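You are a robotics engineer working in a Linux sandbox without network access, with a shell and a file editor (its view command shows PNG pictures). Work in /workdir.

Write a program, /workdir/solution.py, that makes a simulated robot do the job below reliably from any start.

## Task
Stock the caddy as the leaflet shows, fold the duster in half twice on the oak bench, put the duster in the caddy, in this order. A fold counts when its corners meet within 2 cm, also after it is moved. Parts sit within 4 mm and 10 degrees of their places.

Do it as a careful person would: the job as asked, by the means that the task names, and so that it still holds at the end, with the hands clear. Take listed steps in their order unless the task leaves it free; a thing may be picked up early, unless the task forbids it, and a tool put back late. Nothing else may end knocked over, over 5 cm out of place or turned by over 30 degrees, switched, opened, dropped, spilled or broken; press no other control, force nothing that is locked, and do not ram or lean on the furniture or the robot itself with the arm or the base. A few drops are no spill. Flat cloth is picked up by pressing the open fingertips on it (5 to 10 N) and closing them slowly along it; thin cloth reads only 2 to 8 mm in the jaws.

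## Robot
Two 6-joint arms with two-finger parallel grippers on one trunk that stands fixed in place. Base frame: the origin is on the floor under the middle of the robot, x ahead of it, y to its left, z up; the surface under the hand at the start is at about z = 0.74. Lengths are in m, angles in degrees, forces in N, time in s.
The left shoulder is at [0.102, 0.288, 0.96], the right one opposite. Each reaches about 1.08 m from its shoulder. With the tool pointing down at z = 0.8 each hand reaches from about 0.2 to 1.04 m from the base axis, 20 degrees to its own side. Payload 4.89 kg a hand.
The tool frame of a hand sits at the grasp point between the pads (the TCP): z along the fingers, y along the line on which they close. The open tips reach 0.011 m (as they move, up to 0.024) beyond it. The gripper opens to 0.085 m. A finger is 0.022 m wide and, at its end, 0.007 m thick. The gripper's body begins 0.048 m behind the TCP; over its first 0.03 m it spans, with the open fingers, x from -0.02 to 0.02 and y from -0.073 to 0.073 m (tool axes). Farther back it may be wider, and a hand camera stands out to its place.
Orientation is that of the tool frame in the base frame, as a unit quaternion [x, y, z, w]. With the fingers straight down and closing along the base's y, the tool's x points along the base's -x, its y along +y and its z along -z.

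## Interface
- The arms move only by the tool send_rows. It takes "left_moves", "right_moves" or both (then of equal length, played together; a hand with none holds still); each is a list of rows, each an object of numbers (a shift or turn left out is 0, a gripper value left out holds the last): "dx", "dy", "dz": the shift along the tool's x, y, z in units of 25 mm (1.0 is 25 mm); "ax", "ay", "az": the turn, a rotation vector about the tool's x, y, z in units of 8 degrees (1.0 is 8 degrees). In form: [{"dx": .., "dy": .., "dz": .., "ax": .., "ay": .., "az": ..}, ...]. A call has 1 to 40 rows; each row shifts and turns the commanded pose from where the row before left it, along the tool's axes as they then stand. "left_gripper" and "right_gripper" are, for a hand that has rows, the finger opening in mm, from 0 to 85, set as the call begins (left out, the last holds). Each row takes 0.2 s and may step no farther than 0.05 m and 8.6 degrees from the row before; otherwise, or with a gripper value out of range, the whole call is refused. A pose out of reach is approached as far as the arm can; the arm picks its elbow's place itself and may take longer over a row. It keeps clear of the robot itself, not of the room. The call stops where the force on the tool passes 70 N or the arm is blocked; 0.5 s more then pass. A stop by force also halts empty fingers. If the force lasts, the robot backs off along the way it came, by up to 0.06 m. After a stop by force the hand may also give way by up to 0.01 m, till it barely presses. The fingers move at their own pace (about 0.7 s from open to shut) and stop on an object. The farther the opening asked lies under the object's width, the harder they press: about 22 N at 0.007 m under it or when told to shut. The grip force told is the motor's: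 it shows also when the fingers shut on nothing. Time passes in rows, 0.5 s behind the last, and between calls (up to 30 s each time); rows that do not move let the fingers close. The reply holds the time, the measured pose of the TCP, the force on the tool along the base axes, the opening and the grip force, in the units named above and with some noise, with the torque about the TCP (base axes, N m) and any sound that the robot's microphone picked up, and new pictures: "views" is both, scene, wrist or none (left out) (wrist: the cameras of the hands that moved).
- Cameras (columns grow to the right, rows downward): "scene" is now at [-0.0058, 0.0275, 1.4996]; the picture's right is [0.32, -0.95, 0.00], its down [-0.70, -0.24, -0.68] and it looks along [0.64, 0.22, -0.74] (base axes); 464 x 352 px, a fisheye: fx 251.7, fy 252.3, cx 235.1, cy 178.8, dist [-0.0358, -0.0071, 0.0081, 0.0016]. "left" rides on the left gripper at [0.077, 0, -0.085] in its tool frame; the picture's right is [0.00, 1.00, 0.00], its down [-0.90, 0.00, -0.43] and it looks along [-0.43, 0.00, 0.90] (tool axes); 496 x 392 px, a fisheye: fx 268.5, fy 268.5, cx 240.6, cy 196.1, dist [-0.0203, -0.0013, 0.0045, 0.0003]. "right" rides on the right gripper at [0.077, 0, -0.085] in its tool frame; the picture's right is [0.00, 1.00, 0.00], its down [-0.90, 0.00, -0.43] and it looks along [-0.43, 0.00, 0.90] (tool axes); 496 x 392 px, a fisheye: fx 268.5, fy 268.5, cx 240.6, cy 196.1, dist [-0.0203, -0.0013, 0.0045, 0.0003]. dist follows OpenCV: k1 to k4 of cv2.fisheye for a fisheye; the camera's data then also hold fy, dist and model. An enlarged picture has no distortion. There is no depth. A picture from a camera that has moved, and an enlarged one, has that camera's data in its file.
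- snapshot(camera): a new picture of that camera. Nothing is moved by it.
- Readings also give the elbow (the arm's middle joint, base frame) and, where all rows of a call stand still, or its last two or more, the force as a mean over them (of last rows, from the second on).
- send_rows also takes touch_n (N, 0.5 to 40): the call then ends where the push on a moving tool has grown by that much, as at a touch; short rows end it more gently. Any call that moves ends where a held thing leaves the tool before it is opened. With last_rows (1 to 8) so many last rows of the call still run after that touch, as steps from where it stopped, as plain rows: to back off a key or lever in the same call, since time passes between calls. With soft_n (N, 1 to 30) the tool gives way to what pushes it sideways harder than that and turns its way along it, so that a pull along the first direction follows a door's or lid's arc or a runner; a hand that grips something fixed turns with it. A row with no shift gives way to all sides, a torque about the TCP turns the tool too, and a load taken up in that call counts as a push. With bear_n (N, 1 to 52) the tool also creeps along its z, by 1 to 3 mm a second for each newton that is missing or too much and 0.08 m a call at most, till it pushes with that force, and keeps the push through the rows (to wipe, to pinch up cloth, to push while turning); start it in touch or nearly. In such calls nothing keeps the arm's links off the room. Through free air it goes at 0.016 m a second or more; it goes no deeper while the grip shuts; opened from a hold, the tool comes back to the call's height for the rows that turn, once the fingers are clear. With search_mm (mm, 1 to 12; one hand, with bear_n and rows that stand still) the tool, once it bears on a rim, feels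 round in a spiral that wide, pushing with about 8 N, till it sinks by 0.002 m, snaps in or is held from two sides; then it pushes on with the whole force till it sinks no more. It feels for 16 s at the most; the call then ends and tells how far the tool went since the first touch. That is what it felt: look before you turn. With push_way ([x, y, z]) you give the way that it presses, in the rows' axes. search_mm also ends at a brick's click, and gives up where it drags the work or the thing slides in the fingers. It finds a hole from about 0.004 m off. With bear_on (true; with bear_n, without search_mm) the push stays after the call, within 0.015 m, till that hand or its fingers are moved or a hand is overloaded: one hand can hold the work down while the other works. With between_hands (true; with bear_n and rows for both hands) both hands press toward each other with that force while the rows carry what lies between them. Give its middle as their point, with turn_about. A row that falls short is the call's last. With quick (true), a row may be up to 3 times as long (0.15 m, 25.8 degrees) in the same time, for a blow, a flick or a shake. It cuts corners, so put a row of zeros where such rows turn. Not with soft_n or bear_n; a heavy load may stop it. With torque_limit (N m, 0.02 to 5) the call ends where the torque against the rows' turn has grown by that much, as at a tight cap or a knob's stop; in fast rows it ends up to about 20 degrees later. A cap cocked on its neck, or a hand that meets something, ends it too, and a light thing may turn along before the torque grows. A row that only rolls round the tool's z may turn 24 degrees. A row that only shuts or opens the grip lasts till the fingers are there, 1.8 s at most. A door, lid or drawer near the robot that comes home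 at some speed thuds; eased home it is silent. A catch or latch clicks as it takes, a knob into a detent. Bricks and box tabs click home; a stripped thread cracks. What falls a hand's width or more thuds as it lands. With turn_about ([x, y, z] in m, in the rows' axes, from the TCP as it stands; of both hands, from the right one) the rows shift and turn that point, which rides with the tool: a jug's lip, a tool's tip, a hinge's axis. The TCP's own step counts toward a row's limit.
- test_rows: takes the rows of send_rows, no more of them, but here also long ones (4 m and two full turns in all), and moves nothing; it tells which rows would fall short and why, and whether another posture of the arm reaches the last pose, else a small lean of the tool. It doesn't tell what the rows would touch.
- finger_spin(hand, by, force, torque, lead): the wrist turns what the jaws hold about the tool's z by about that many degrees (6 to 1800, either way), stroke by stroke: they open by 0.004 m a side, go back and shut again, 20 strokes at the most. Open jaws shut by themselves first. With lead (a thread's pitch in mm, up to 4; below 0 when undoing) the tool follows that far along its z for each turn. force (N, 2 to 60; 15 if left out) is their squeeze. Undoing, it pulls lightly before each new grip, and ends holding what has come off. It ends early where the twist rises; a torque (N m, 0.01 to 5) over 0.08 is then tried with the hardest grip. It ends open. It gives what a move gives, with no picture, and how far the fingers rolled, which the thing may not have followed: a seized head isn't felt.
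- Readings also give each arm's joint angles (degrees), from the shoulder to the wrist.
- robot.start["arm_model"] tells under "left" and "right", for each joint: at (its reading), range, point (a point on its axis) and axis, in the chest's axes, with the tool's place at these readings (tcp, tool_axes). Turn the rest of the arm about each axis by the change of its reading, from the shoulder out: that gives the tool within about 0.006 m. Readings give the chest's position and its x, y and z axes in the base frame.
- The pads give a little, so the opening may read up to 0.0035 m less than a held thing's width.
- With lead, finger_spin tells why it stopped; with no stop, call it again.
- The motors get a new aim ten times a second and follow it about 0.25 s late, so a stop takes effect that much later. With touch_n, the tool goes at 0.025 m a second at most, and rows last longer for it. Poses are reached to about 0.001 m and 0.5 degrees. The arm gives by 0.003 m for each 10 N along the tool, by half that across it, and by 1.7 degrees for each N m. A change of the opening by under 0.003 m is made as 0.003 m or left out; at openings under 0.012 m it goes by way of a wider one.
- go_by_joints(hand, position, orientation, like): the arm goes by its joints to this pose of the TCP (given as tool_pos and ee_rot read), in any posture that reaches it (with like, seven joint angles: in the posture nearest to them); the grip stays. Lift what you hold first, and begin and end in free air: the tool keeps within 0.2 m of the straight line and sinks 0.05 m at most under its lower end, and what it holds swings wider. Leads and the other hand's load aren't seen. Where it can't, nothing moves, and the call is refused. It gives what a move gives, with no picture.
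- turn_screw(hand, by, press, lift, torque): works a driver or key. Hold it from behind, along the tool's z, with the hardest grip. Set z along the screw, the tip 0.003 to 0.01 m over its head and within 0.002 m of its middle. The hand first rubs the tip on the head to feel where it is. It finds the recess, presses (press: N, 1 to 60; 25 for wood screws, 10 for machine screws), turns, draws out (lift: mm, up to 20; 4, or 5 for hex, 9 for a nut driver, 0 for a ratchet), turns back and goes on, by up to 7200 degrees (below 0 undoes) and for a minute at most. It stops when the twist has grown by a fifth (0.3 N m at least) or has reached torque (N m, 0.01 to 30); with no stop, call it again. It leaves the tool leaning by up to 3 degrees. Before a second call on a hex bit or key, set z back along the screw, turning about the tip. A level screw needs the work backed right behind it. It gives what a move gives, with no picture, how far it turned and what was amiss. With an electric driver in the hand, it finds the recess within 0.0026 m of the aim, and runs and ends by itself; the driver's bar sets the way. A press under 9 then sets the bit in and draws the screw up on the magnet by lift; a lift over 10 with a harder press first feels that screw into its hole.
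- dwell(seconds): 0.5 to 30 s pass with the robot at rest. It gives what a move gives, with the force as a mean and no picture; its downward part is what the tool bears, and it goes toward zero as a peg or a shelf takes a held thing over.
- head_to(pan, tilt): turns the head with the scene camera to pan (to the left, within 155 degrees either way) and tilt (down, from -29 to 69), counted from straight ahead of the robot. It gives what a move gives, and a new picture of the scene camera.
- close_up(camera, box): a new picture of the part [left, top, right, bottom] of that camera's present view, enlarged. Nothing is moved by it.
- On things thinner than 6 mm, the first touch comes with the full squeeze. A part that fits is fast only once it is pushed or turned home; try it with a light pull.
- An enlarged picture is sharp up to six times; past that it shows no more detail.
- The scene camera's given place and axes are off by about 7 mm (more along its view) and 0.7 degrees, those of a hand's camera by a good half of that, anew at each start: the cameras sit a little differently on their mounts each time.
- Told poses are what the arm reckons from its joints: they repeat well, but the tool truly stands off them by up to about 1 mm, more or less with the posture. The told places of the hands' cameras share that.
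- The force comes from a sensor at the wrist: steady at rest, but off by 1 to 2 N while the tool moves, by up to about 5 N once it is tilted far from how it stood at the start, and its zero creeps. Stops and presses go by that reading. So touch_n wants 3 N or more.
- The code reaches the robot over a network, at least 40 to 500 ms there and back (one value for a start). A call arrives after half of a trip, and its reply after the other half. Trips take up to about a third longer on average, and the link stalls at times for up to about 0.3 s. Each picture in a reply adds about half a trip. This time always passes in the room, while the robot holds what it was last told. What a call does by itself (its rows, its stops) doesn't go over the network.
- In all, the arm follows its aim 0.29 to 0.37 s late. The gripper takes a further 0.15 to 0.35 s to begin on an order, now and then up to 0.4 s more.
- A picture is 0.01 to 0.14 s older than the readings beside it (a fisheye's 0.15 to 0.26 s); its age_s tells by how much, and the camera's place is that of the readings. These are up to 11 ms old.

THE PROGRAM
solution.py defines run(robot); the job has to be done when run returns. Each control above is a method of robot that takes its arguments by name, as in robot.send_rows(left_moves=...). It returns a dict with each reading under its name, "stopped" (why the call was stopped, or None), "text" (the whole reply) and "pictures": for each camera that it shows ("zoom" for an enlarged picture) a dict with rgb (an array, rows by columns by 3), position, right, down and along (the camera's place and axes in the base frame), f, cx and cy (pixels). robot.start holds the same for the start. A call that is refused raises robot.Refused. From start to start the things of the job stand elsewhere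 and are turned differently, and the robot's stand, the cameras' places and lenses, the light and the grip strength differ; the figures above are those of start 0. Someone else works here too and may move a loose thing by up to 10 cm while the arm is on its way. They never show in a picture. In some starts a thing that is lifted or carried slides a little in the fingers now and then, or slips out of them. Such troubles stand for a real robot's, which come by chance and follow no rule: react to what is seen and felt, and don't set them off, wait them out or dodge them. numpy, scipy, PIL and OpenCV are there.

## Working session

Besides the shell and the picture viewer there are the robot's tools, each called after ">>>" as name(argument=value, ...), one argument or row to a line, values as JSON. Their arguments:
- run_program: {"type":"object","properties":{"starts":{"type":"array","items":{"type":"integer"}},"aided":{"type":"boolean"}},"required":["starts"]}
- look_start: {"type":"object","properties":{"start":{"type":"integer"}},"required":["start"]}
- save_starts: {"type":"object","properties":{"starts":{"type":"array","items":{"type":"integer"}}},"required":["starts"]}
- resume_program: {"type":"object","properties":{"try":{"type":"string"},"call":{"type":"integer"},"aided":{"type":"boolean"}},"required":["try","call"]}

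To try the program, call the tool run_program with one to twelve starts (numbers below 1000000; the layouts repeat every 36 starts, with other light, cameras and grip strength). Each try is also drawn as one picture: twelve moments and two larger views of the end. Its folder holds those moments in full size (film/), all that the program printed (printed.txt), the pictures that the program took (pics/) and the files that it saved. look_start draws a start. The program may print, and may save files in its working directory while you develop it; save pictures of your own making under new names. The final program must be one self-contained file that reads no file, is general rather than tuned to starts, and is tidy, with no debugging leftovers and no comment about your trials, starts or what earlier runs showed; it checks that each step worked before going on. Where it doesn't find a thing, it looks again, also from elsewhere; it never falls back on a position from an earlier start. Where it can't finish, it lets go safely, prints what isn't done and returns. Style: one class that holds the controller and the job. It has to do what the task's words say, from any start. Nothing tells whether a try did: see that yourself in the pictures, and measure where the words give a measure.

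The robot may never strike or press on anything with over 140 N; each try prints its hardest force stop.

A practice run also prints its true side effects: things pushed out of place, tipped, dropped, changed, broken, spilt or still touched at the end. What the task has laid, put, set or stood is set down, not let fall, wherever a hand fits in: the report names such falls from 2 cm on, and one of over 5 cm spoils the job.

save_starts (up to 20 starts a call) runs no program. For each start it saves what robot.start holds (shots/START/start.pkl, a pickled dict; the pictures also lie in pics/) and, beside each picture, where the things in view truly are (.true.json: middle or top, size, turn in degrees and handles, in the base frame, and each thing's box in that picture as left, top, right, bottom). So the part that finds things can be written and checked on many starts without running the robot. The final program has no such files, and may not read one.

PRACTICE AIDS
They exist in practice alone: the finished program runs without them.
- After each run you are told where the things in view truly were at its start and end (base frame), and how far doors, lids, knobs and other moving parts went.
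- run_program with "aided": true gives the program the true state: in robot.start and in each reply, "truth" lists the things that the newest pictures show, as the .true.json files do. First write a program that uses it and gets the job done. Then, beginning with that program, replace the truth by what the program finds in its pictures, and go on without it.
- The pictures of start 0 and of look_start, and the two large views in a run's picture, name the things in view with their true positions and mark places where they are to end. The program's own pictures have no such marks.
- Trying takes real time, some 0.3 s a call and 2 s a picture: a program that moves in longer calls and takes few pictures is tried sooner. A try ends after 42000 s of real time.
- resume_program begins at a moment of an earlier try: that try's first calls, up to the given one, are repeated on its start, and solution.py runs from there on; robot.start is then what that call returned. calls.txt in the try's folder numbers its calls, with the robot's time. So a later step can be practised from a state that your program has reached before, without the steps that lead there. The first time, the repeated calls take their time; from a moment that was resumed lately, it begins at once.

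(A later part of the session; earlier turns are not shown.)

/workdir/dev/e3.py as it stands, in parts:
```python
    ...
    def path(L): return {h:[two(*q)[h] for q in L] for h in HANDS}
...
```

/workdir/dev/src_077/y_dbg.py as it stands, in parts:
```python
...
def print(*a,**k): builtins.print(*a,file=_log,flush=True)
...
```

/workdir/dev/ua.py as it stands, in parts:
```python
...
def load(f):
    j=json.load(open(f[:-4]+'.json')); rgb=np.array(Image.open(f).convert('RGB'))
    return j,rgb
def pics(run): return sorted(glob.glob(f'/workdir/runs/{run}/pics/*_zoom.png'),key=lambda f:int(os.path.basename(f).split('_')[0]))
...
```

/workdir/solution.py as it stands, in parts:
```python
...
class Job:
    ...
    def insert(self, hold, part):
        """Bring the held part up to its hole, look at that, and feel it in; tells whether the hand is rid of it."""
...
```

```bash
cd /workdir && cmp solution.py dev/solution_079.py && echo same && wc -l solution.py && ls runs | grep '^079' && ls runs/079_start325 | head -30
```

```text
same
1550 solution.py
079_start324
079_start325
079_start326
079_start327
079_start328
079_start329
079_start330
079_start331
079_start332
079_start333
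079_start334
079_start335
calls.txt
film
film.png
pics
printed.txt
solution.py
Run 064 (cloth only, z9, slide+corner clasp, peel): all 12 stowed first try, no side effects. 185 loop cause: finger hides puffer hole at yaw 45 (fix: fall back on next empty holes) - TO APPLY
064 analysis: 7/12 <=20mm; failures = fresh curl of last-pinched (sheet far) corners -> dog-ear under strip in shallow trail / droop+fold in clasp; 238 asymmetric M-pinch. Ideas: fold 1 w/ EDGE DRAG fully on bench, press corners, slide-turn strip 90; plough flap open
065: fold 1 = edge drag + press corners + slide-turn (064 version saved dev/e_cloth_064.txt); hole_drift fallback applied
```

```bash
cd /workdir && for d in runs/079_start*; do echo "== $d"; cat $d/printed.txt | head -30; done
```

```text
== runs/079_start324
Folding anew: the second fold is not neat.
Done: the caddy is stocked, and the duster lies in it, folded twice.
== runs/079_start325
Folding anew: the duster does not lie neatly in the caddy.
Folding anew: the first fold is not neat.
Done: the caddy is stocked, and the duster lies in it, folded twice.
== runs/079_start326
Done: the caddy is stocked, and the duster lies in it, folded twice.
== runs/079_start327
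Done: the caddy is stocked, and the duster lies in it, folded twice.
== runs/079_start328
Done: the caddy is stocked, and the duster lies in it, folded twice.
== runs/079_start329
Done: the caddy is stocked, and the duster lies in it, folded twice.
== runs/079_start330
Done: the caddy is stocked, and the duster lies in it, folded twice.
== runs/079_start331
Done: the caddy is stocked, and the duster lies in it, folded twice.
== runs/079_start332
Done: the caddy is stocked, and the duster lies in it, folded twice.
== runs/079_start333
Done: the caddy is stocked, and the duster lies in it, folded twice.
== runs/079_start334
Done: the caddy is stocked, and the duster lies in it, folded twice.
== runs/079_start335
Done: the caddy is stocked, and the duster lies in it, folded twice.
```

View /workdir/runs/079_start325/film.png

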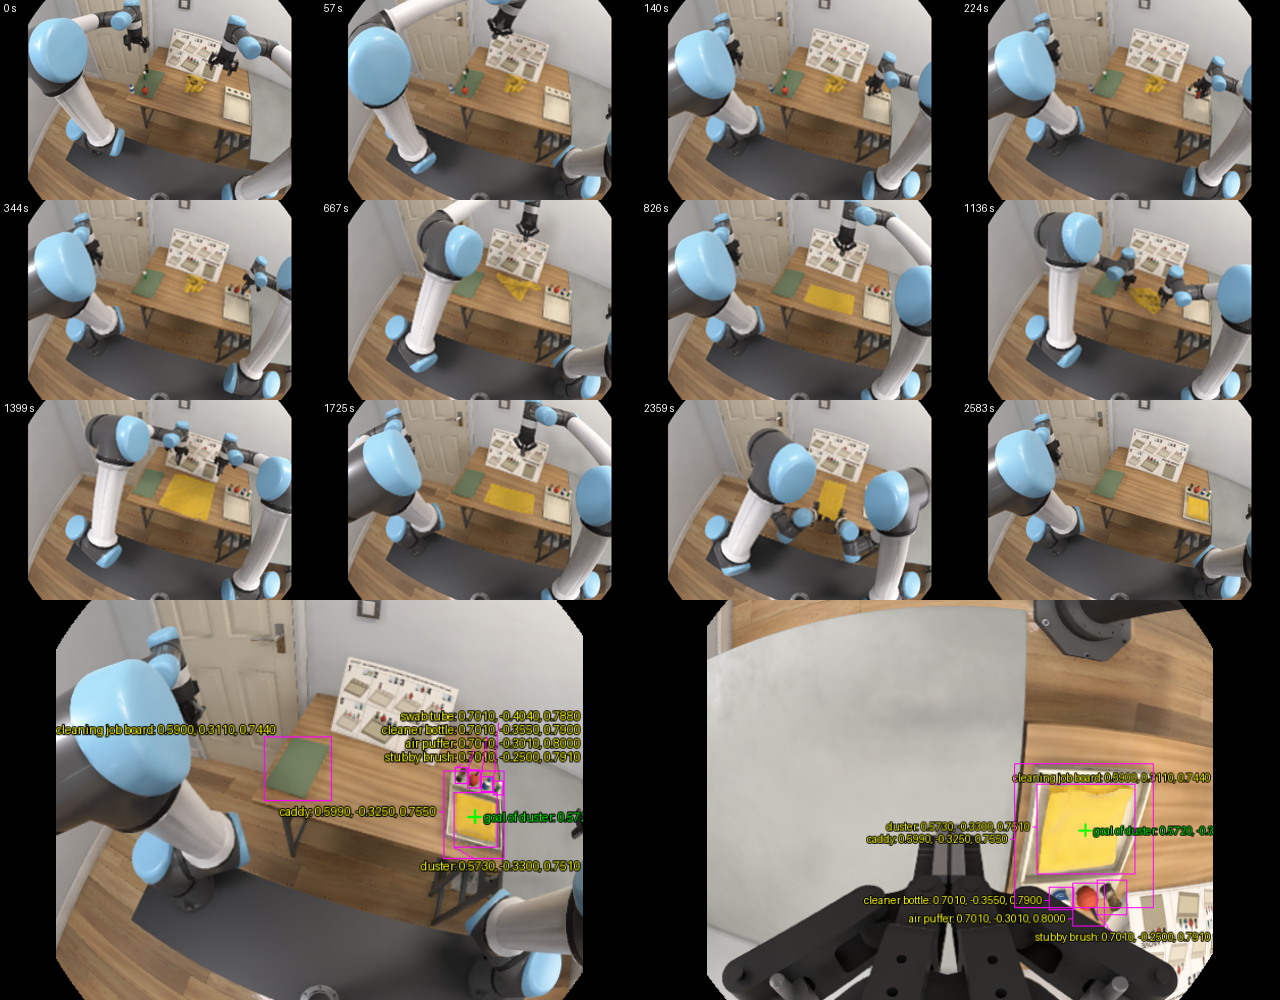

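View /workdir/runs/079_start335/film.png

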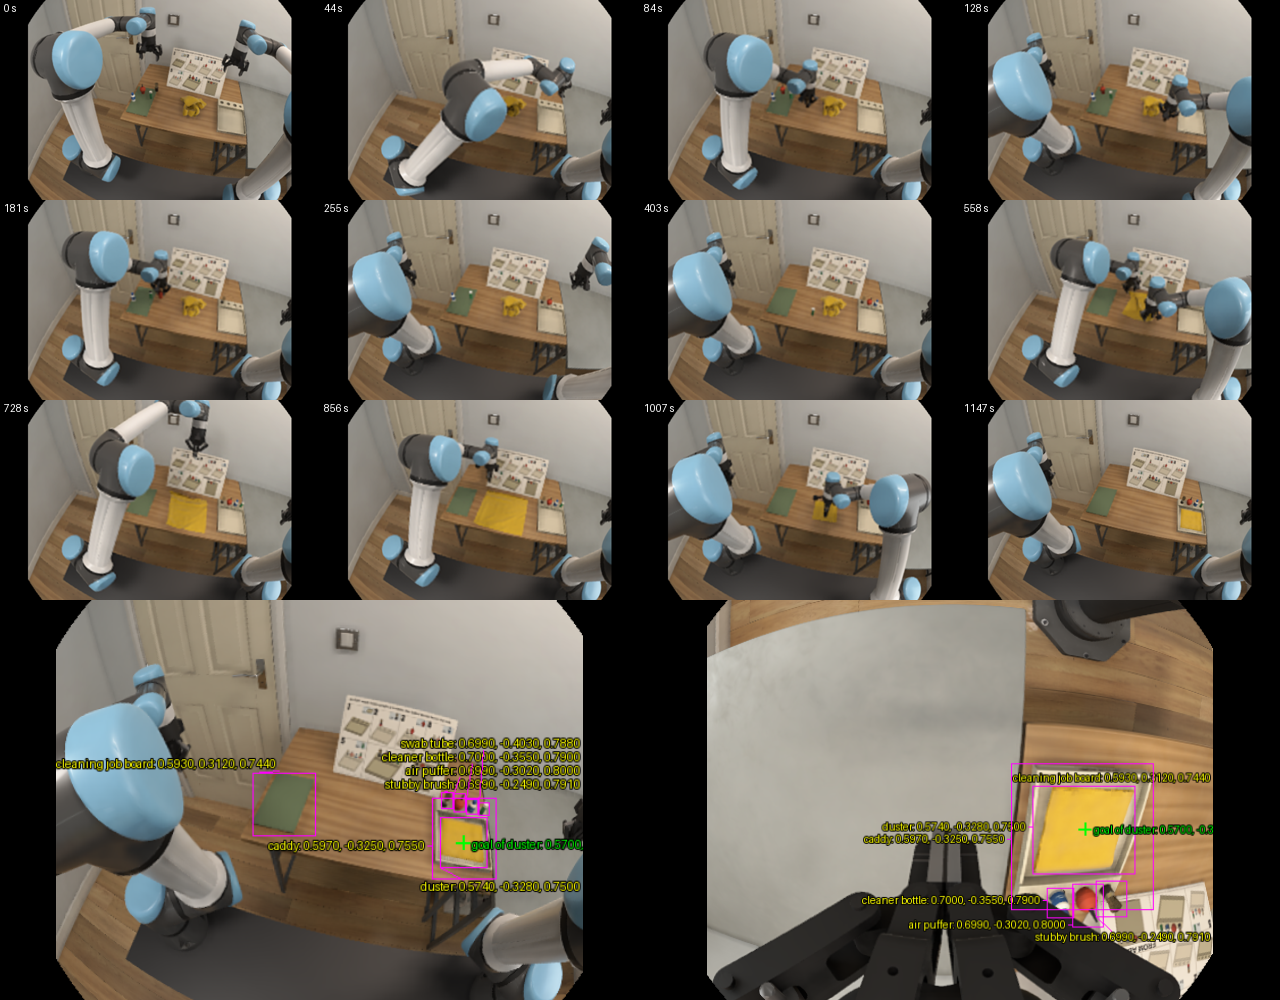

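```bash
cd /workdir && ls runs/079_start335/film | head -20; grep -n "open(\|imread\|np.load\|pickle\|truth\|imwrite\|\.save(" solution.py; grep -n "^class \|^def run" solution.py; python3 -m pyflakes solution.py 2>&1 | head; sed -n 1,60p solution.py
```

```text
00_0s.png
01_44s.png
02_84s.png
03_128s.png
04_181s.png
05_255s.png
06_403s.png
07_558s.png
08_728s.png
09_856s.png
10_1007s.png
11_1147s.png
165:def lies_open(sheet):
1264:            if wide and lies_open(fit_quad(outline)):
40:class Trouble(Exception):
44:class Mishap(Exception):
463:class Job:
1549:def run(robot):
python3.13: No module named pyflakes
"""Stock the caddy, fold the duster twice on the bench and lay it in the caddy's well.

A pose is [x, y, z, yaw, lean_x, lean_y]: the TCP in the base frame (m), the turn of the
downward tool about the vertical, and how far its wrist leans toward +x and +y (degrees).
"""
from itertools import product
from types import SimpleNamespace

import cv2
import numpy as np
from scipy.ndimage import gaussian_filter1d, grey_closing, map_coordinates, maximum_filter1d
from scipy.optimize import least_squares, minimize
from scipy.spatial.transform import Rotation

HANDS = ("left", "right")
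OTHER = {"left": "right", "right": "left"}
SIDE = {"left": 1, "right": -1}
BASE_AXIS = {"left": np.array([0.06, 0.42]), "right": np.array([0.06, -0.42])}
TOOL_DOWN = Rotation.from_quat([0, 1, 0, 0])
CAMERA_PLACE = np.array([0.077, 0.0, -0.085])
CAMERA_AXES = np.array([[0, 1, 0], [-0.903, 0, -0.4297], [-0.4297, 0, 0.903]]).T

BENCH_Z = 0.74
TIP = 0.0255            # from the TCP to the shut fingertips
TRAVEL_Z = 0.90         # the fingertips clear everything that stands on the bench
DUSTER = 0.315          # side of the duster
PACKET = (0.16, 0.16)   # size of the duster when it is folded twice
OVERHANG = 0.024        # of an edge of the duster that is to be taken by its faces
GRIP_INSET = 0.014      # from the side hems to the middle of the fingers that hold such an edge
SKEW = 1.2              # a sheet that lies more askew than this folds with its hems apart
MEET = 0.02             # corners that are no farther apart than this count as meeting
SPLAY = 7               # outward lean of two hands that work side by side
PITCH = -36             # of hands that reach under an overhang
PATIENCE = 8000         # seconds after which the duster is not taken up again
EMPTY = 0.0012          # jaws that read less than this hold nothing
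ONE_LAYER = 0.0025      # and less than this, a nip of a single layer
CLASPED = {2: (0.002, 0.006), 4: (0.0034, 0.008)}       # what the jaws read on so many flat layers


class Trouble(Exception):
    """A step that cannot be finished."""


class Mishap(Exception):
    """Something has gone wrong with the duster, so that it has to be spread out anew."""


def unit(v):
    return np.asarray(v, float) / (np.linalg.norm(v) + 1e-12)


def heading(v):
    return np.degrees(np.arctan2(v[1], v[0]))


def direction(angle):
    return np.array([np.cos(np.radians(angle)), np.sin(np.radians(angle))])


def wrap(angle, middle=0.0, span=360.0):
```

```bash
cd /workdir && head -5 runs/079_start335/calls.txt | cut -c1-260; echo; for d in runs/079_start*; do echo "== $d calls $(wc -l < $d/calls.txt)"; grep -i "left the\|leaves\|slip\|thud\|lost\|fell\|blocked" $d/calls.txt | cut -c1-220 | head -12; done
```

```text
1 3.1 s send_rows
2 6.8 s send_rows
3 6.9 s close_up
4 10.4 s send_rows
5 10.5 s close_up

== runs/079_start324 calls 926
== runs/079_start325 calls 1262
== runs/079_start326 calls 538
== runs/079_start327 calls 828
== runs/079_start328 calls 715
== runs/079_start329 calls 589
== runs/079_start330 calls 666
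== runs/079_start331 calls 633
== runs/079_start332 calls 589
== runs/079_start333 calls 615
== runs/079_start334 calls 595
== runs/079_start335 calls 639
```

```bash
cd /workdir && grep -n -i "slip\|thud\|stopped\|drop" solution.py | head -40; echo; cat runs/079_start3*/calls.txt | sed -E 's/[-0-9.]+//g' | cut -c1-120 | sort | uniq -c | sort -rn | head -30
```

```text
535:            if self.call("send_rows", **moves, **options)["stopped"]:
911:        if self.state["stopped"]:
986:            sunk = self.place(hand)[2] < seat[2] + 0.007 or "it sank" in (self.state["stopped"] or "")
1134:            raise Mishap("the duster slipped or could not be carried")

   5959   s send_rows
   2348   s close_up
    288   s test_rows
```

```bash
cd /workdir && sed -n 505,560p solution.py && sed -n 835,1075p solution.py
```

```text
    def easy_yaw(self, hand, place, yaw, span=180.0):
        """Of the equivalent yaws, the one nearest the middle of the wrist's range."""
        return wrap(yaw, heading(place[:2] - BASE_AXIS[hand]) + 12 * SIDE[hand], span)

    def rows(self, legs, step, swing):
        """Rows that lead through legs, a list of {hand: pose}."""
        aim = {hand: self.pose(hand) for hand in legs[0]}
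        rows = {hand: [] for hand in aim}
        for leg in legs:
            ways = {hand: leg[hand] - aim[hand] for hand in aim}
            count = max(max(np.linalg.norm(way[:3]) / step, (abs(way[3]) + np.hypot(*way[4:])) / swing)
                        for way in ways.values())
            count = max(1, int(np.ceil(count - 1e-6)))
            for hand, way in ways.items():
                for _ in range(count):
                    back = rotation(aim[hand]).inv()
                    aim[hand] = aim[hand] + way / count
                    shift = back.apply(way[:3] / count) / 0.025
                    twist = (back * rotation(aim[hand])).as_rotvec(degrees=True) / 8
                    rows[hand].append(dict(zip(("dx", "dy", "dz", "ax", "ay", "az"), map(float, [*shift, *twist]))))
        return rows

    def follow(self, legs, step=0.045, swing=8.4, grip=None, rest=0, **options):
        """Move the hands through legs; tells whether they got there."""
        rows = {hand: part + [{"dx": 0.0}] * rest for hand, part in self.rows(legs, step, swing).items()}
        for first in range(0, len(rows[next(iter(rows))]), 40):
            moves = {hand + "_moves": part[first:first + 40] for hand, part in rows.items()}
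            if grip is not None:
                moves.update({hand + "_gripper": float(grip) for hand in rows})
            if self.call("send_rows", **moves, **options)["stopped"]:
                return False
        return all(np.linalg.norm(self.place(hand) - q[:3]) < 0.006 for hand, q in legs[-1].items())

    def move(self, hand, *poses, **options):
        return self.follow([{hand: q} for q in poses], **options)

    def wait(self, hands, rows=2, **options):
        return self.follow([{hand: self.pose(hand) for hand in hands}], rest=rows - 1, **options)

    def reachable(self, legs):
        rows = self.rows(legs, 0.2, 45)
        try:
            reply = self.call("test_rows", **{hand + "_moves": part for hand, part in rows.items()})
        except self.robot.Refused:
            return False
        return "hand would fall short" not in reply["text"]

    def route(self, hand, goal, height=TRAVEL_Z):
        """Poses that lead up, across and down to a goal, and keep back from the leaflet on the way."""
        start, end = self.raised(hand, height), shifted(goal, dz=max(0.0, height - goal[2]))
        far = self.edge + 0.29 if abs(end[1] - start[1]) > 0.15 else np.inf
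        return [start, *[shifted(q, (far - q[0], 0)) for q in (start, end) if q[0] > far], end, goal]

    def park(self, *hands, grip=None):
        """Take hands up and out to their own sides."""
            # One finger has landed on the part, which lies against a wall: roll it clear.
            landed, push = self.pose(hand), float(np.clip(self.state[hand + "_wrist_force"][2], 3, 6))
            self.move(hand, shifted(landed, 0.012 * roomy), step=0.002, bear_n=push, rest=2)
            self.move(hand, shifted(self.pose(hand), dz=0.008), shifted(landed, dz=0.008), step=0.006)
            self.move(hand, goal, step=0.003, touch_n=4)
        short = (goal[:3] - self.place(hand)) @ rotation(goal).apply(UP)
        if short < 0.012:
            self.wait([hand], 4, grip=part.width * 1000 - 12)
            if self.holds(hand, part):
                hold.foot[2] += short
                return hold
        self.release(hand, part)
        return None

    def release(self, hand, part):
        self.wait([hand], 3, grip=part.width * 1000 + 14)
        self.move(hand, self.backed(self.pose(hand), 0.075), step=0.025)

    def low_way(self, hold, part, goal):
        """Poses that take the held part to a goal close over the bench, round or over what stands in between."""
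        load = np.array(hand_balls(part, 0) + balls(part, hold.foot, hold.axis))
        things, ends = self.things(part), np.array([self.pose(hold.hand), goal])
        ends[:, 4] = [q[4:] @ direction(q[3]) for q in ends]
        near = ends.copy()
        near[:, 0] = np.clip(near[:, 0], self.edge + 0.06, self.edge + 0.27)
        ways = []
        across = unit(np.cross(near[1, :3] - near[0, :3], UP)[:2])
        for share, aside in product((0.1, 0.5, 0.9), np.arange(-0.12, 0.13, 0.04)):
            middle = shifted(near[0] + share * (near[1] - near[0]), across * aside)
            middle[0] = np.clip(middle[0], self.edge + 0.06, self.edge + 0.27)
            stops = [ends[0], near[0], middle, near[1], ends[1]]
            counts = np.ceil(np.max(np.abs(np.diff(stops, axis=0))[:, :5] / [0.011, 0.011, 1, 8, 8], axis=1))
            way = [pose(q[:3], q[3], q[4] * direction(q[3]))
                   for a, b, count in zip(stops, stops[1:], counts) for q in np.linspace(a, b, 1 + int(count))[1:]]
            way = np.array([self.pose(hold.hand), *way])
            way[:, 2] = maximum_filter1d([lowest_z(q, load, things) for q in way], 3)
            cost = np.sum(way[:, 2] - BENCH_Z - 0.04 + 0.5 * np.maximum(0, self.edge + 0.12 - way[:, 0]))
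            ways.append((cost, way))
        way = min(ways, key=lambda entry: entry[0])[1]
        way[:2, 2] = np.maximum(way[:2, 2], ends[0, 2] + 0.008)
        way[-2:, 2] = np.maximum(way[-2:, 2], goal[2])
        way[:, 2] = grey_closing(way[:, 2], 5)
        return [*way, goal]

    def carry(self, hold, part, goal):
        """Bring the held part to a pose, stretch by stretch; tells whether it got there, held as before."""
        way = self.low_way(hold, part, goal)
        for stretch in np.array_split(way, (len(way) + 2) // 3):
            self.move(hold.hand, *stretch, step=0.016, rest=1)
            if not self.keeps(hold, part) or self.has_slid(hold, part):
                return False
        return True

    def has_slid(self, hold, part):
        """Look whether the part has slid or swung in the jaws, and if so note how it sits now."""
        place, turn = self.place(hold.hand), self.turn(hold.hand)
        middle = place + turn.apply(hold.foot + 0.03 * hold.axis)
        view = self.weigh(self.enlarge(hold.hand, middle, np.full(3, 0.04)), [part])
        seats = []
        for slide, swing in product(np.arange(0, 0.04, 0.004), range(-32, 33, 8)):
            spin = Rotation.from_euler("y", swing, degrees=True)
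            foot, axis = spin.apply(hold.foot + turn.inv().apply(-slide * UP)), spin.apply(hold.axis)
            total, area = agreement(view, part, place + turn.apply(foot), turn.apply(axis))
            same = slide < 0.006 and not swing
            if same or place[2] + turn.apply(foot)[2] > BENCH_Z - 0.005:
                seats.append((total, same, dict(foot=foot, axis=axis, angle=hold.angle + swing)))
        best, _, seat = max(seats, key=lambda entry: entry[0])
        steady = max(total for total, same, _ in seats if same)
        area = agreement(view, part, place + turn.apply(hold.foot), turn.apply(hold.axis))[1]
        if best < max(steady + 0.075 * area, 0.25 * area):
            return False
        vars(hold).update(seat)
        return True

    def keeps(self, hold, part):
        """Whether the part is still held; if not, it is to be looked for under the hand."""
        if self.state["stopped"]:
            self.wait([hold.hand], 3)
        if self.holds(hold.hand, part):
            return True
        self.note(part, at(self.place(hold.hand), BENCH_Z), UP)
        self.release(hold.hand, part)
        return False

    def note(self, part, foot, axis):
        self.seen[part.name] = SimpleNamespace(foot=foot, axis=axis, middle=foot + MIDDLE * axis)

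    def relay_place(self, part):
        """A free spot on the bench that both hands reach."""
        things = [thing for thing in (self.heap, self.board, rectangle(self.caddy, CADDY)) if thing is not None]
        others = [fit.middle for name, fit in self.seen.items() if name != part.name]

        def merit(spot):
            room = min([outside(thing, spot) for thing in things]
                       + [np.linalg.norm(spot - other[:2]) - 0.045 for other in others])
            reach = max(np.linalg.norm(spot - axis) for axis in BASE_AXIS.values())
            return (min(room, 0.065) + 0.4 * min(spot[0] - self.edge, 0.12)
                    - max(0, reach - 0.8) - 0.01 * abs(spot[1] - self.work[1]))

        return max((np.array([self.edge + x, self.work[1] + y]) for x in np.arange(0.06, 0.21, 0.01)
                    for y in np.arange(-0.2, 0.21, 0.01)), key=merit)

    def set_down(self, hold, part, attempt):
        """Stand the held part on the relay spot or, if it is held crosswise, lay it there."""
        hand, spot = hold.hand, at(self.relay_place(part), BENCH_Z)
        for _ in range(5):
            if abs(hold.angle) < 60:
                foot, axis, goals = spot, UP, self.roomiest(hold, part, spot)
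            else:
                pointing, way = (-115, 110, -80)[attempt % 3], np.sign(hold.angle)
                axis = at(direction(pointing), 0)
                foot = spot - MIDDLE * axis + UP * part.width / 2
                yaw = self.easy_yaw(hand, foot, pointing + 90 - 90 * way, 360)
                goals = [self.held_at(hold, foot, way * (part.rest - 1), yaw)]
            goal = next((goal for goal in goals if self.in_reach(hand, goal)), goals[0])
            if self.carry(hold, part, shifted(goal, dz=0.018)):
                break
            if not self.keeps(hold, part):
                return
        self.move(hand, shifted(self.pose(hand), dz=goal[2] - 0.025 - self.place(hand)[2]), step=0.003, touch_n=3)
        self.note(part, foot, axis)
        self.release(hand, part)

    def hole_drift(self, hand, number):
        """How far a hole is from where it is expected; where a finger hides it, the next one tells."""
        for expected, radius in list(zip(placed(self.caddy, HOLES), HOLE_RADII))[number:number + 2]:
            hole = fit_hole(self.enlarge(hand, at(expected, HOLE_Z), (0.04, 0.04, 0)), expected, radius)
            if hole is not None:
                return hole - expected
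        return None

    def insert(self, hold, part):
        """Bring the held part up to its hole, look at that, and feel it in; tells whether the hand is rid of it."""
        hand, expected = hold.hand, placed(self.caddy, HOLES[part.hole])
        seats = self.roomiest(hold, part, at(expected, CADDY_Z - HOLE_DEPTH))
        seat = next(seat for seat in seats if 50 < abs(seat[3] - self.caddy[2]) < 100)
        if not self.carry(hold, part, shifted(seat, -0.07 * direction(self.caddy[2]), HOLE_DEPTH + 0.018)):
            return not self.keeps(hold, part)
        drift = self.hole_drift(hand, part.hole)
        if drift is None or np.linalg.norm(drift) > 0.006:
            return False
        seat = shifted(seat, drift)
        if not self.carry(hold, part, shifted(seat, dz=HOLE_DEPTH + 0.016)):
            return not self.keeps(hold, part)
        for search in ({}, {}, {"search_mm": 4}):
            if not self.keeps(hold, part):
                return True
            if search:
                self.wait([hand], 3, bear_n=10, **search)
            else:
                self.move(hand, shifted(seat, dz=-0.004), step=0.003, touch_n=10)
            sunk = self.place(hand)[2] < seat[2] + 0.007 or "it sank" in (self.state["stopped"] or "")
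            if sunk:
                self.note(part, at(expected + drift, CADDY_Z - HOLE_DEPTH), UP)
                self.release(hand, part)
                return True
        self.move(hand, shifted(self.pose(hand), dz=0.02), step=0.01)
        return not self.keeps(hold, part)

    def missing_parts(self):
        """Look at the caddy; gives the parts that do not stand in their holes."""
        view = self.find_caddy()
        view.evidence = colour_evidence(view, view.scale)
        missing = []
        for part in PARTS:
            hole = placed(self.caddy, HOLES[part.hole])
            visible = SimpleNamespace(**dict(vars(part), heights=np.maximum(part.heights, HOLE_DEPTH)))
            feet = [at(hole + [x, y], CADDY_Z - HOLE_DEPTH) for x in (-0.003, 0, 0.003) for y in (-0.003, 0, 0.003)]
            total, area = max((agreement(view, visible, foot, UP) for foot in feet), key=lambda sums: sums[0])
            if total > part.seated * area:
                self.note(part, feet[4], UP)
            else:
                missing.append(part)
        return missing

    def stock_part(self, part):
        """Pass the part on, from wherever it is, until the right hand has tried it in its hole."""
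        last = None
        for attempt in range(10):
            fit = self.find_part(part)
            moved = last is None or np.linalg.norm(fit.foot - last.foot) > 0.004
            last, hold = fit, self.pick(part, fit, moved)
            if hold is None:
                self.missing_parts()
                continue
            ready = hold.hand == "right" and hold.angle == 0
            if ready and self.insert(hold, part):
                return
            self.set_down(hold, part, attempt)
            if ready:
                return
        raise Trouble(f"the {part.name} could not be brought to its hole")

    def stock(self, missing):
        for _ in range(17):
            if not missing:
                return
            self.stock_part(missing[0])
            missing = self.missing_parts()
        raise Trouble("the parts would not stay in their holes")

    # ---------------------------------------------------------------- handling the duster

    def survey(self, offset=(0.03, 0), half=(0.23, 0.28), distance=0.48, lift=0.001, hand=None):
        """The duster's outline and area, seen from above a point that is counted from the work place."""
        target = self.work + [*offset, lift]
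        view = self.look(hand or self.nearer_hand(target), target, (*half, 0), distance)
        picture, grid = plan_view(view, target, half, target[2])
        return largest_outline(is_duster(picture), grid)

    def find_duster(self):
        """The duster's outline and area, at the work place or else anywhere on the bench."""
        for offset in ((0.03, 0), (0.03, -0.28), (0.03, 0.28), (0.15, -0.3), (0.15, 0.3)):
            outline, area = self.survey(offset)
            if area > 0.004:
                return outline, area
        raise Trouble("the duster is not to be seen")

    def measure(self, middle, size, lift=0.003, margin=0.045):
        """The four edges of the folded duster, which is expected there and of that size along x and y."""
        half = np.array(size) / 2 + margin
        outline, area = self.survey(middle - self.work[:2], half, 0.3 + 0.38 * max(size), lift, "right")
        if area < 0.015:
            raise Mishap("the duster does not lie where it was laid")
        return fit_quad(outline)

    def room_to_pinch(self, spot, yaw):
        fingers = [spot + direction(yaw + 90) * reach for reach in (-0.03, 0, 0.03)]
        if np.abs(seen_from(self.caddy, fingers) - WELL + [0.01, 0]).max() < 0.072:
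            return True
        things = [thing for thing in (self.board, rectangle(self.caddy, CADDY)) if thing is not None]
        clear = all(outside(thing, finger) > 0.018 for thing in things for finger in fingers)
        return clear and all(-0.01 < finger[0] - self.edge < 0.33 for finger in fingers)

    def approach(self, grips, height):
        """Legs that bring the hands down over grips, {hand: (spot, yaw)} with or without a lean after the yaw."""
        legs = [{hand: self.raised(hand) for hand in grips}]
        if len(grips) == 2:
            apart = (grips["left"][0] - grips["right"][0]) * 0.15
            apart[1] = max(apart[1] + 0.04, 0.15 - 3 * apart[1])
            legs.append({hand: pose(at(spot + SIDE[hand] * apart, TRAVEL_Z + 0.04), *attitude)
```

```bash
cd /workdir && ls runs/079_start335/pics | head -20; ls runs/079_start335/pics | wc -l; cat $(ls runs/079_start335/pics/*zoom*.json | head -1); echo; sed -n 1,60p dev/ua.py
```

```text
000_left.json
000_left.png
000_right.json
000_right.png
000_scene.json
000_scene.png
004_zoom.json
004_zoom.png
006_zoom.json
006_zoom.png
009_zoom.json
009_zoom.png
011_zoom.json
011_zoom.png
014_zoom.json
014_zoom.png
018_zoom.json
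018_zoom.png
020_zoom.json
020_zoom.png
358
{"position": [0.3812, -0.2499, 1.3149], "right": [0.0009, 1.0, 0.0004], "down": [0.8, -0.001, 0.6001], "along": [0.6001, -0.0003, -0.8], "f": 291.1, "cx": 249.1, "cy": 393.6, "age_s": 0.196}
# helpers for the pictures of unaided runs
import sys,glob,json,os
sys.path.insert(0,'/workdir')
from solution import *
from PIL import Image
def load(f):
    j=json.load(open(f[:-4]+'.json')); rgb=np.array(Image.open(f).convert('RGB'))
    return j,rgb
def pics(run): return sorted(glob.glob(f'/workdir/runs/{run}/pics/*_zoom.png'),key=lambda f:int(os.path.basename(f).split('_')[0]))
def uview(f):
    j,rgb=load(f)
    return SimpleNamespace(rgb=rgb,dist=None,place=np.array(j['position']),axes=Rotation.from_matrix(np.c_[j['right'],j['down'],j['along']]).as_matrix(),focus=np.array([j['f']]*2),centre=np.array([j['cx'],j['cy']]),n=int(os.path.basename(f).split('_')[0]))
class Mock(Job):
    """take_bearings replayed on the saved pictures"""
    def __init__(s,run):
        s.P=pics(run); s.i=0; s.mount={h:np.zeros(6) for h in HANDS}; s.caddy=None; s.edge=0.35; s.work=None; s.seen={}
    def get(s,i,hand,target=None):
        v=remounted(uview(s.P[i]),s.mount[hand]); 
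        if target is not None: v.scale=v.focus[0]/((target-v.place)@v.axes[:,2])
        return v
    def look(s,hand,target,*a,**k):
        s.i+=1; return s.get(s.i-1,hand,target)
def state(run):
    import pickle
    f=f'/workdir/runs/{run}/state.pkl'
    m=Mock(run)
    if os.path.exists(f): vars(m).update(pickle.load(open(f,'rb')))
    else:
        m.take_bearings(); pickle.dump({k:getattr(m,k) for k in ('mount','caddy','edge','work','board')},open(f,'wb'))
    m.calls=[int(l.split()[0]) for l in open(f'/workdir/runs/{run}/calls.txt') if 'close_up' in l]
    return m
```

```bash
cd /workdir && grep -n "def find_part" -A32 solution.py && grep -n "def enlarge" -A22 solution.py && python3 - <<'E'
import sys; sys.path.insert(0,'dev')
from ua import *
P=pics('079_start335')
calls=[(int(l.split()[0]),float(l.split()[1])) for l in open('runs/079_start335/calls.txt') if 'close_up' in l]
for i,f in enumerate(P[:135]):
    j,rgb=load(f)
    print(i,calls[i][1],np.round(j['position'],2),round(j['f']),rgb.shape[:2])
E
```

```text
720:    def find_part(self, part):
721-        """Look where the part was last, then over one stretch of the bench after another, and then more keenly."""
722-        stretches = self.work[:2] + np.array([(0.02, 0.28), (0.02, 0), (0.02, -0.3), (0.2, 0.3), (0.2, -0.3)])
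723-        if part.name in self.seen:
724-            stretches = sorted(stretches, key=lambda centre: np.linalg.norm(centre - self.seen[part.name].middle[:2]))
725-            if self.close_in(part, 1):
726-                return self.seen[part.name]
727-        for keen, stretch in product(range(3), stretches):
728-            centre = stretch - [(0, 0), (0.08, 0.06), (0, -0.1)][keen]
729-            parts = [part] if keen else [other for other in PARTS if other.name not in self.seen]
730-            found = self.scan(self.nearer_hand(centre), centre, 0.22, parts, SLANTS[keen // 2], 0.1 - 0.15 * keen)
731-            if part.name in found and self.close_in(part, 2 + keen):
732-                return self.seen[part.name]
733-        raise Trouble(f"the {part.name} is not to be seen")
734-
735-    def hands_for(self, place, reach=0.86):
736-        near = [hand for hand in ("right", "left") if np.linalg.norm(place[:2] - BASE_AXIS[hand]) < reach]
737-        return near or [self.nearer_hand(place)]
738-
739-    def things(self, part):
740-        """Balls that fill the caddy's walls, the duster and all the parts but this one."""
741-        corners = rectangle(self.caddy, CADDY - 0.008)
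742-        tops = [point for i in range(4) for point in np.linspace(corners[i - 1], corners[i], 25)]
743-        tops += list(placed(self.caddy, [[x, y] for x in (0.076, 0.102) for y in np.linspace(-0.1, 0.1, 17)]))
744-        things = [[*point, CADDY_Z - 0.006, 0.004] for point in tops]
745-        for other in PARTS:
746-            if other is not part and other.name in self.seen:
747-                things += balls(other, self.seen[other.name].foot, self.seen[other.name].axis)
748-        if self.heap is not None:
749-            things += [[*(point + (self.heap.mean(0) - point) * inward), BENCH_Z + z, 0.018]
750-                       for point in self.heap[::12] for inward, z in ((0.2, 0.008), (0.5, 0.036), (0.8, 0.046))]
751-        return np.array(things)
752-
586:    def enlarge(self, hand, target, half):
587-        """An enlarged picture from a hand's camera that takes in a box about the target."""
588-        turn = self.turn(hand)
589-        right, down, along = (turn.as_matrix() @ CAMERA_AXES).T
590-        whole = self.view(hand, dict(self.lens[hand], position=self.place(hand) + turn.apply(CAMERA_PLACE),
591-                                     right=right, down=down, along=along))
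592-        pixels = project(whole, target + (np.indices((3, 3, 3)).reshape(3, -1).T - 1) * half)
593-        size = np.array(whole.rgb.shape[1::-1])
594-        low = np.clip(pixels.min(0), 0, size - 40)
595-        high = np.clip(pixels.max(0), low + 40, size)
596-        reply = self.call("close_up", camera=hand, box=[int(v) for v in (*low, *high)])
597-        view = self.view(hand, reply["pictures"]["zoom"])
598-        view.scale = view.focus[0] / ((target - view.place) @ view.axes[:, 2])
599-        return view
600-
601-    def look(self, hand, target, half, distance, slant=(0, 0), yaw=0.0, grip=0):
602-        """Bring the hand's camera that far over the target, slanting toward +x and +y, and take a picture."""
603-        goal = pose(target, yaw, slant + 8.5 * direction(yaw))
604-        goal[:3] -= rotation(goal).apply(CAMERA_PLACE + distance * unit([-0.15, 0, 1]))
605-        self.park(OTHER[hand])
606-        self.move(hand, *self.route(hand, goal), grip=grip, rest=2)
607-        return self.enlarge(hand, target, half)
608-
0 6.9 [ 0.38 -0.25  1.31] 291 (496, 496)
1 10.5 [ 0.61 -0.34  1.16] 784 (496, 496)
2 13.2 [ 0.65 -0.34  0.98] 404 (496, 496)
3 16.7 [ 0.64 -0.34  1.05] 512 (496, 496)
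4 22.4 [ 0.64 -0.34  1.05] 545 (496, 496)
5 32.6 [ 0.55 -0.17  1.1 ] 833 (496, 496)
6 35.1 [ 0.62 -0.24  0.95] 411 (496, 496)
7 38.6 [ 0.6  -0.21  1.01] 544 (496, 496)
8 44.3 [ 0.6  -0.21  1.01] 549 (496, 496)
9 48.6 [0.42 0.08 1.28] 280 (496, 496)
10 50.9 [0.58 0.08 1.3 ] 320 (496, 496)
11 54.3 [0.47 0.46 1.24] 397 (496, 496)
12 57.4 [0.47 0.12 1.24] 399 (496, 496)
13 61.4 [0.6  0.38 1.16] 1038 (496, 496)
14 64.2 [0.6  0.1  1.16] 1041 (496, 496)
15 67.8 [0.63 0.25 0.95] 495 (496, 496)
16 77.3 [0.61 0.25 0.89] 343 (496, 496)
17 79.0 [0.59 0.23 0.89] 343 (496, 496)
18 80.7 [0.56 0.21 0.89] 349 (496, 496)
19 82.4 [0.53 0.18 0.89] 356 (496, 496)
20 84.1 [0.5  0.15 0.89] 353 (496, 496)
21 85.8 [0.47 0.12 0.89] 342 (496, 496)
22 87.3 [0.46 0.11 0.89] 341 (496, 496)
23 101.5 [0.43 0.22 1.16] 1050 (496, 496)
24 104.4 [ 0.43 -0.06  1.16] 1045 (496, 496)
25 108.4 [0.47 0.04 0.94] 390 (496, 496)
26 118.0 [0.46 0.02 0.89] 334 (496, 496)
27 119.7 [0.45 0.   0.89] 353 (496, 496)
28 121.4 [ 0.44 -0.02  0.9 ] 370 (496, 496)
29 123.1 [ 0.44 -0.04  0.89] 360 (496, 496)
30 124.8 [ 0.43 -0.06  0.89] 356 (496, 496)
31 126.5 [ 0.43 -0.08  0.89] 362 (496, 496)
32 128.2 [ 0.45 -0.1   0.89] 357 (496, 496)
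33 129.9 [ 0.48 -0.12  0.89] 334 (496, 496)
34 131.8 [ 0.52 -0.14  0.92] 321 (496, 496)
35 133.6 [ 0.56 -0.17  0.93] 324 (496, 496)
36 135.3 [ 0.59 -0.18  0.92] 329 (496, 496)
37 135.4 [ 0.59 -0.18  0.92] 755 (496, 496)
38 137.1 [ 0.6  -0.18  0.93] 329 (496, 496)
39 138.8 [ 0.64 -0.18  0.93] 330 (496, 496)
40 140.5 [ 0.66 -0.18  0.92] 330 (496, 496)
41 150.4 [ 0.45 -0.32  1.16] 349 (496, 496)
42 156.6 [0.56 0.47 1.16] 1037 (496, 496)
43 159.5 [0.56 0.19 1.16] 1046 (496, 496)
44 163.3 [0.58 0.31 0.96] 456 (496, 496)
45 173.5 [0.59 0.29 0.89] 360 (496, 496)
46 175.2 [0.6  0.26 0.9 ] 362 (496, 496)
47 176.9 [0.6  0.23 0.9 ] 366 (496, 496)
48 179.0 [0.57 0.21 0.94] 354 (496, 496)
49 180.9 [0.54 0.19 0.91] 348 (496, 496)
50 182.8 [0.52 0.16 0.9 ] 352 (496, 496)
51 184.6 [0.49 0.14 0.9 ] 361 (496, 496)
52 186.3 [0.47 0.12 0.9 ] 349 (496, 496)
53 187.8 [0.46 0.11 0.89] 344 (496, 496)
54 201.6 [0.43 0.22 1.16] 1042 (496, 496)
55 204.5 [ 0.43 -0.06  1.16] 1034 (496, 496)
56 208.5 [0.46 0.04 0.95] 391 (496, 496)
57 218.7 [0.46 0.02 0.89] 334 (496, 496)
58 220.4 [ 0.45 -0.    0.9 ] 350 (496, 496)
59 222.1 [ 0.44 -0.02  0.9 ] 369 (496, 496)
60 223.8 [ 0.44 -0.05  0.9 ] 363 (496, 496)
61 225.6 [ 0.43 -0.07  0.89] 355 (496, 496)
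62 227.3 [ 0.43 -0.09  0.9 ] 361 (496, 496)
63 229.0 [ 0.43 -0.11  0.9 ] 369 (496, 496)
64 230.7 [ 0.45 -0.13  0.9 ] 346 (496, 496)
65 232.8 [ 0.48 -0.15  0.92] 331 (496, 496)
66 234.5 [ 0.51 -0.18  0.93] 324 (496, 496)
67 236.2 [ 0.55 -0.2   0.92] 322 (496, 496)
68 237.9 [ 0.58 -0.22  0.92] 334 (496, 496)
69 239.4 [ 0.59 -0.23  0.92] 338 (496, 496)
70 239.6 [ 0.59 -0.23  0.92] 752 (496, 496)
71 241.3 [ 0.61 -0.23  0.93] 338 (496, 496)
72 243.0 [ 0.64 -0.23  0.93] 337 (496, 496)
73 244.7 [ 0.66 -0.23  0.92] 338 (496, 496)
74 254.8 [ 0.45 -0.32  1.16] 350 (496, 496)
75 261.1 [0.47 0.51 1.16] 1052 (496, 496)
76 264.0 [0.47 0.23 1.16] 1035 (496, 496)
77 267.9 [0.5  0.36 0.95] 491 (496, 496)
78 277.4 [0.49 0.35 0.9 ] 345 (496, 496)
79 279.1 [0.49 0.32 0.9 ] 343 (496, 496)
80 280.8 [0.48 0.29 0.9 ] 342 (496, 496)
81 282.5 [0.48 0.26 0.9 ] 346 (496, 496)
82 284.2 [0.47 0.23 0.9 ] 350 (496, 496)
83 285.9 [0.47 0.21 0.9 ] 352 (496, 496)
84 287.6 [0.47 0.18 0.9 ] 358 (496, 496)
85 289.3 [0.46 0.15 0.9 ] 352 (496, 496)
86 291.0 [0.46 0.12 0.9 ] 341 (496, 496)
87 292.5 [0.46 0.11 0.89] 341 (496, 496)
88 306.5 [0.43 0.22 1.16] 1048 (496, 496)
89 309.4 [ 0.43 -0.06  1.16] 1036 (496, 496)
90 313.4 [0.47 0.04 0.94] 391 (496, 496)
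91 323.0 [0.45 0.02 0.9 ] 325 (496, 496)
92 324.7 [ 0.44 -0.02  0.9 ] 324 (496, 496)
93 326.4 [ 0.45 -0.05  0.9 ] 321 (496, 496)
94 328.1 [ 0.46 -0.08  0.91] 321 (496, 496)
95 329.8 [ 0.47 -0.12  0.91] 321 (496, 496)
96 331.5 [ 0.49 -0.15  0.91] 320 (496, 496)
97 333.2 [ 0.5  -0.19  0.9 ] 320 (496, 496)
98 334.9 [ 0.51 -0.22  0.9 ] 320 (496, 496)
99 336.8 [ 0.52 -0.26  0.93] 318 (496, 496)
100 338.5 [ 0.54 -0.29  0.93] 319 (496, 496)
101 340.4 [ 0.55 -0.33  0.9 ] 321 (496, 496)
102 342.1 [ 0.56 -0.36  0.9 ] 320 (496, 496)
103 343.8 [ 0.57 -0.39  0.9 ] 321 (496, 496)
104 345.7 [ 0.58 -0.42  0.92] 321 (496, 496)
105 345.9 [ 0.58 -0.42  0.92] 752 (496, 496)
106 347.6 [ 0.6  -0.42  0.93] 322 (496, 496)
107 349.3 [ 0.62 -0.42  0.93] 321 (496, 496)
108 350.8 [ 0.64 -0.42  0.93] 322 (496, 496)
109 352.3 [ 0.65 -0.42  0.92] 321 (496, 496)
110 362.1 [ 0.45 -0.32  1.16] 349 (496, 496)
111 368.5 [0.52 0.4  1.16] 1041 (496, 496)
112 371.4 [0.52 0.12 1.16] 1046 (496, 496)
113 374.8 [0.55 0.26 0.96] 495 (496, 496)
114 384.1 [0.56 0.25 0.89] 350 (496, 496)
115 385.8 [0.56 0.22 0.89] 352 (496, 496)
116 387.5 [0.54 0.2  0.89] 358 (496, 496)
117 389.2 [0.51 0.17 0.89] 363 (496, 496)
118 390.9 [0.48 0.14 0.89] 354 (496, 496)
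119 392.4 [0.47 0.12 0.89] 348 (496, 496)
120 393.9 [0.46 0.11 0.89] 343 (496, 496)
121 407.9 [0.43 0.22 1.16] 1041 (496, 496)
122 410.9 [ 0.43 -0.06  1.16] 1038 (496, 496)
123 414.7 [0.46 0.04 0.94] 394 (496, 496)
124 424.3 [0.45 0.02 0.89] 330 (496, 496)
125 426.0 [0.43 0.   0.89] 338 (496, 496)
126 427.7 [ 0.43 -0.02  0.89] 353 (496, 496)
127 429.4 [ 0.44 -0.05  0.89] 367 (496, 496)
128 431.1 [ 0.45 -0.07  0.89] 358 (496, 496)
129 432.8 [ 0.46 -0.1   0.89] 355 (496, 496)
130 434.5 [ 0.47 -0.12  0.89] 356 (496, 496)
131 436.2 [ 0.48 -0.15  0.89] 363 (496, 496)
132 438.1 [ 0.49 -0.17  0.92] 364 (496, 496)
133 439.8 [ 0.5  -0.2   0.92] 344 (496, 496)
134 441.7 [ 0.52 -0.22  0.9 ] 334 (496, 496)
```

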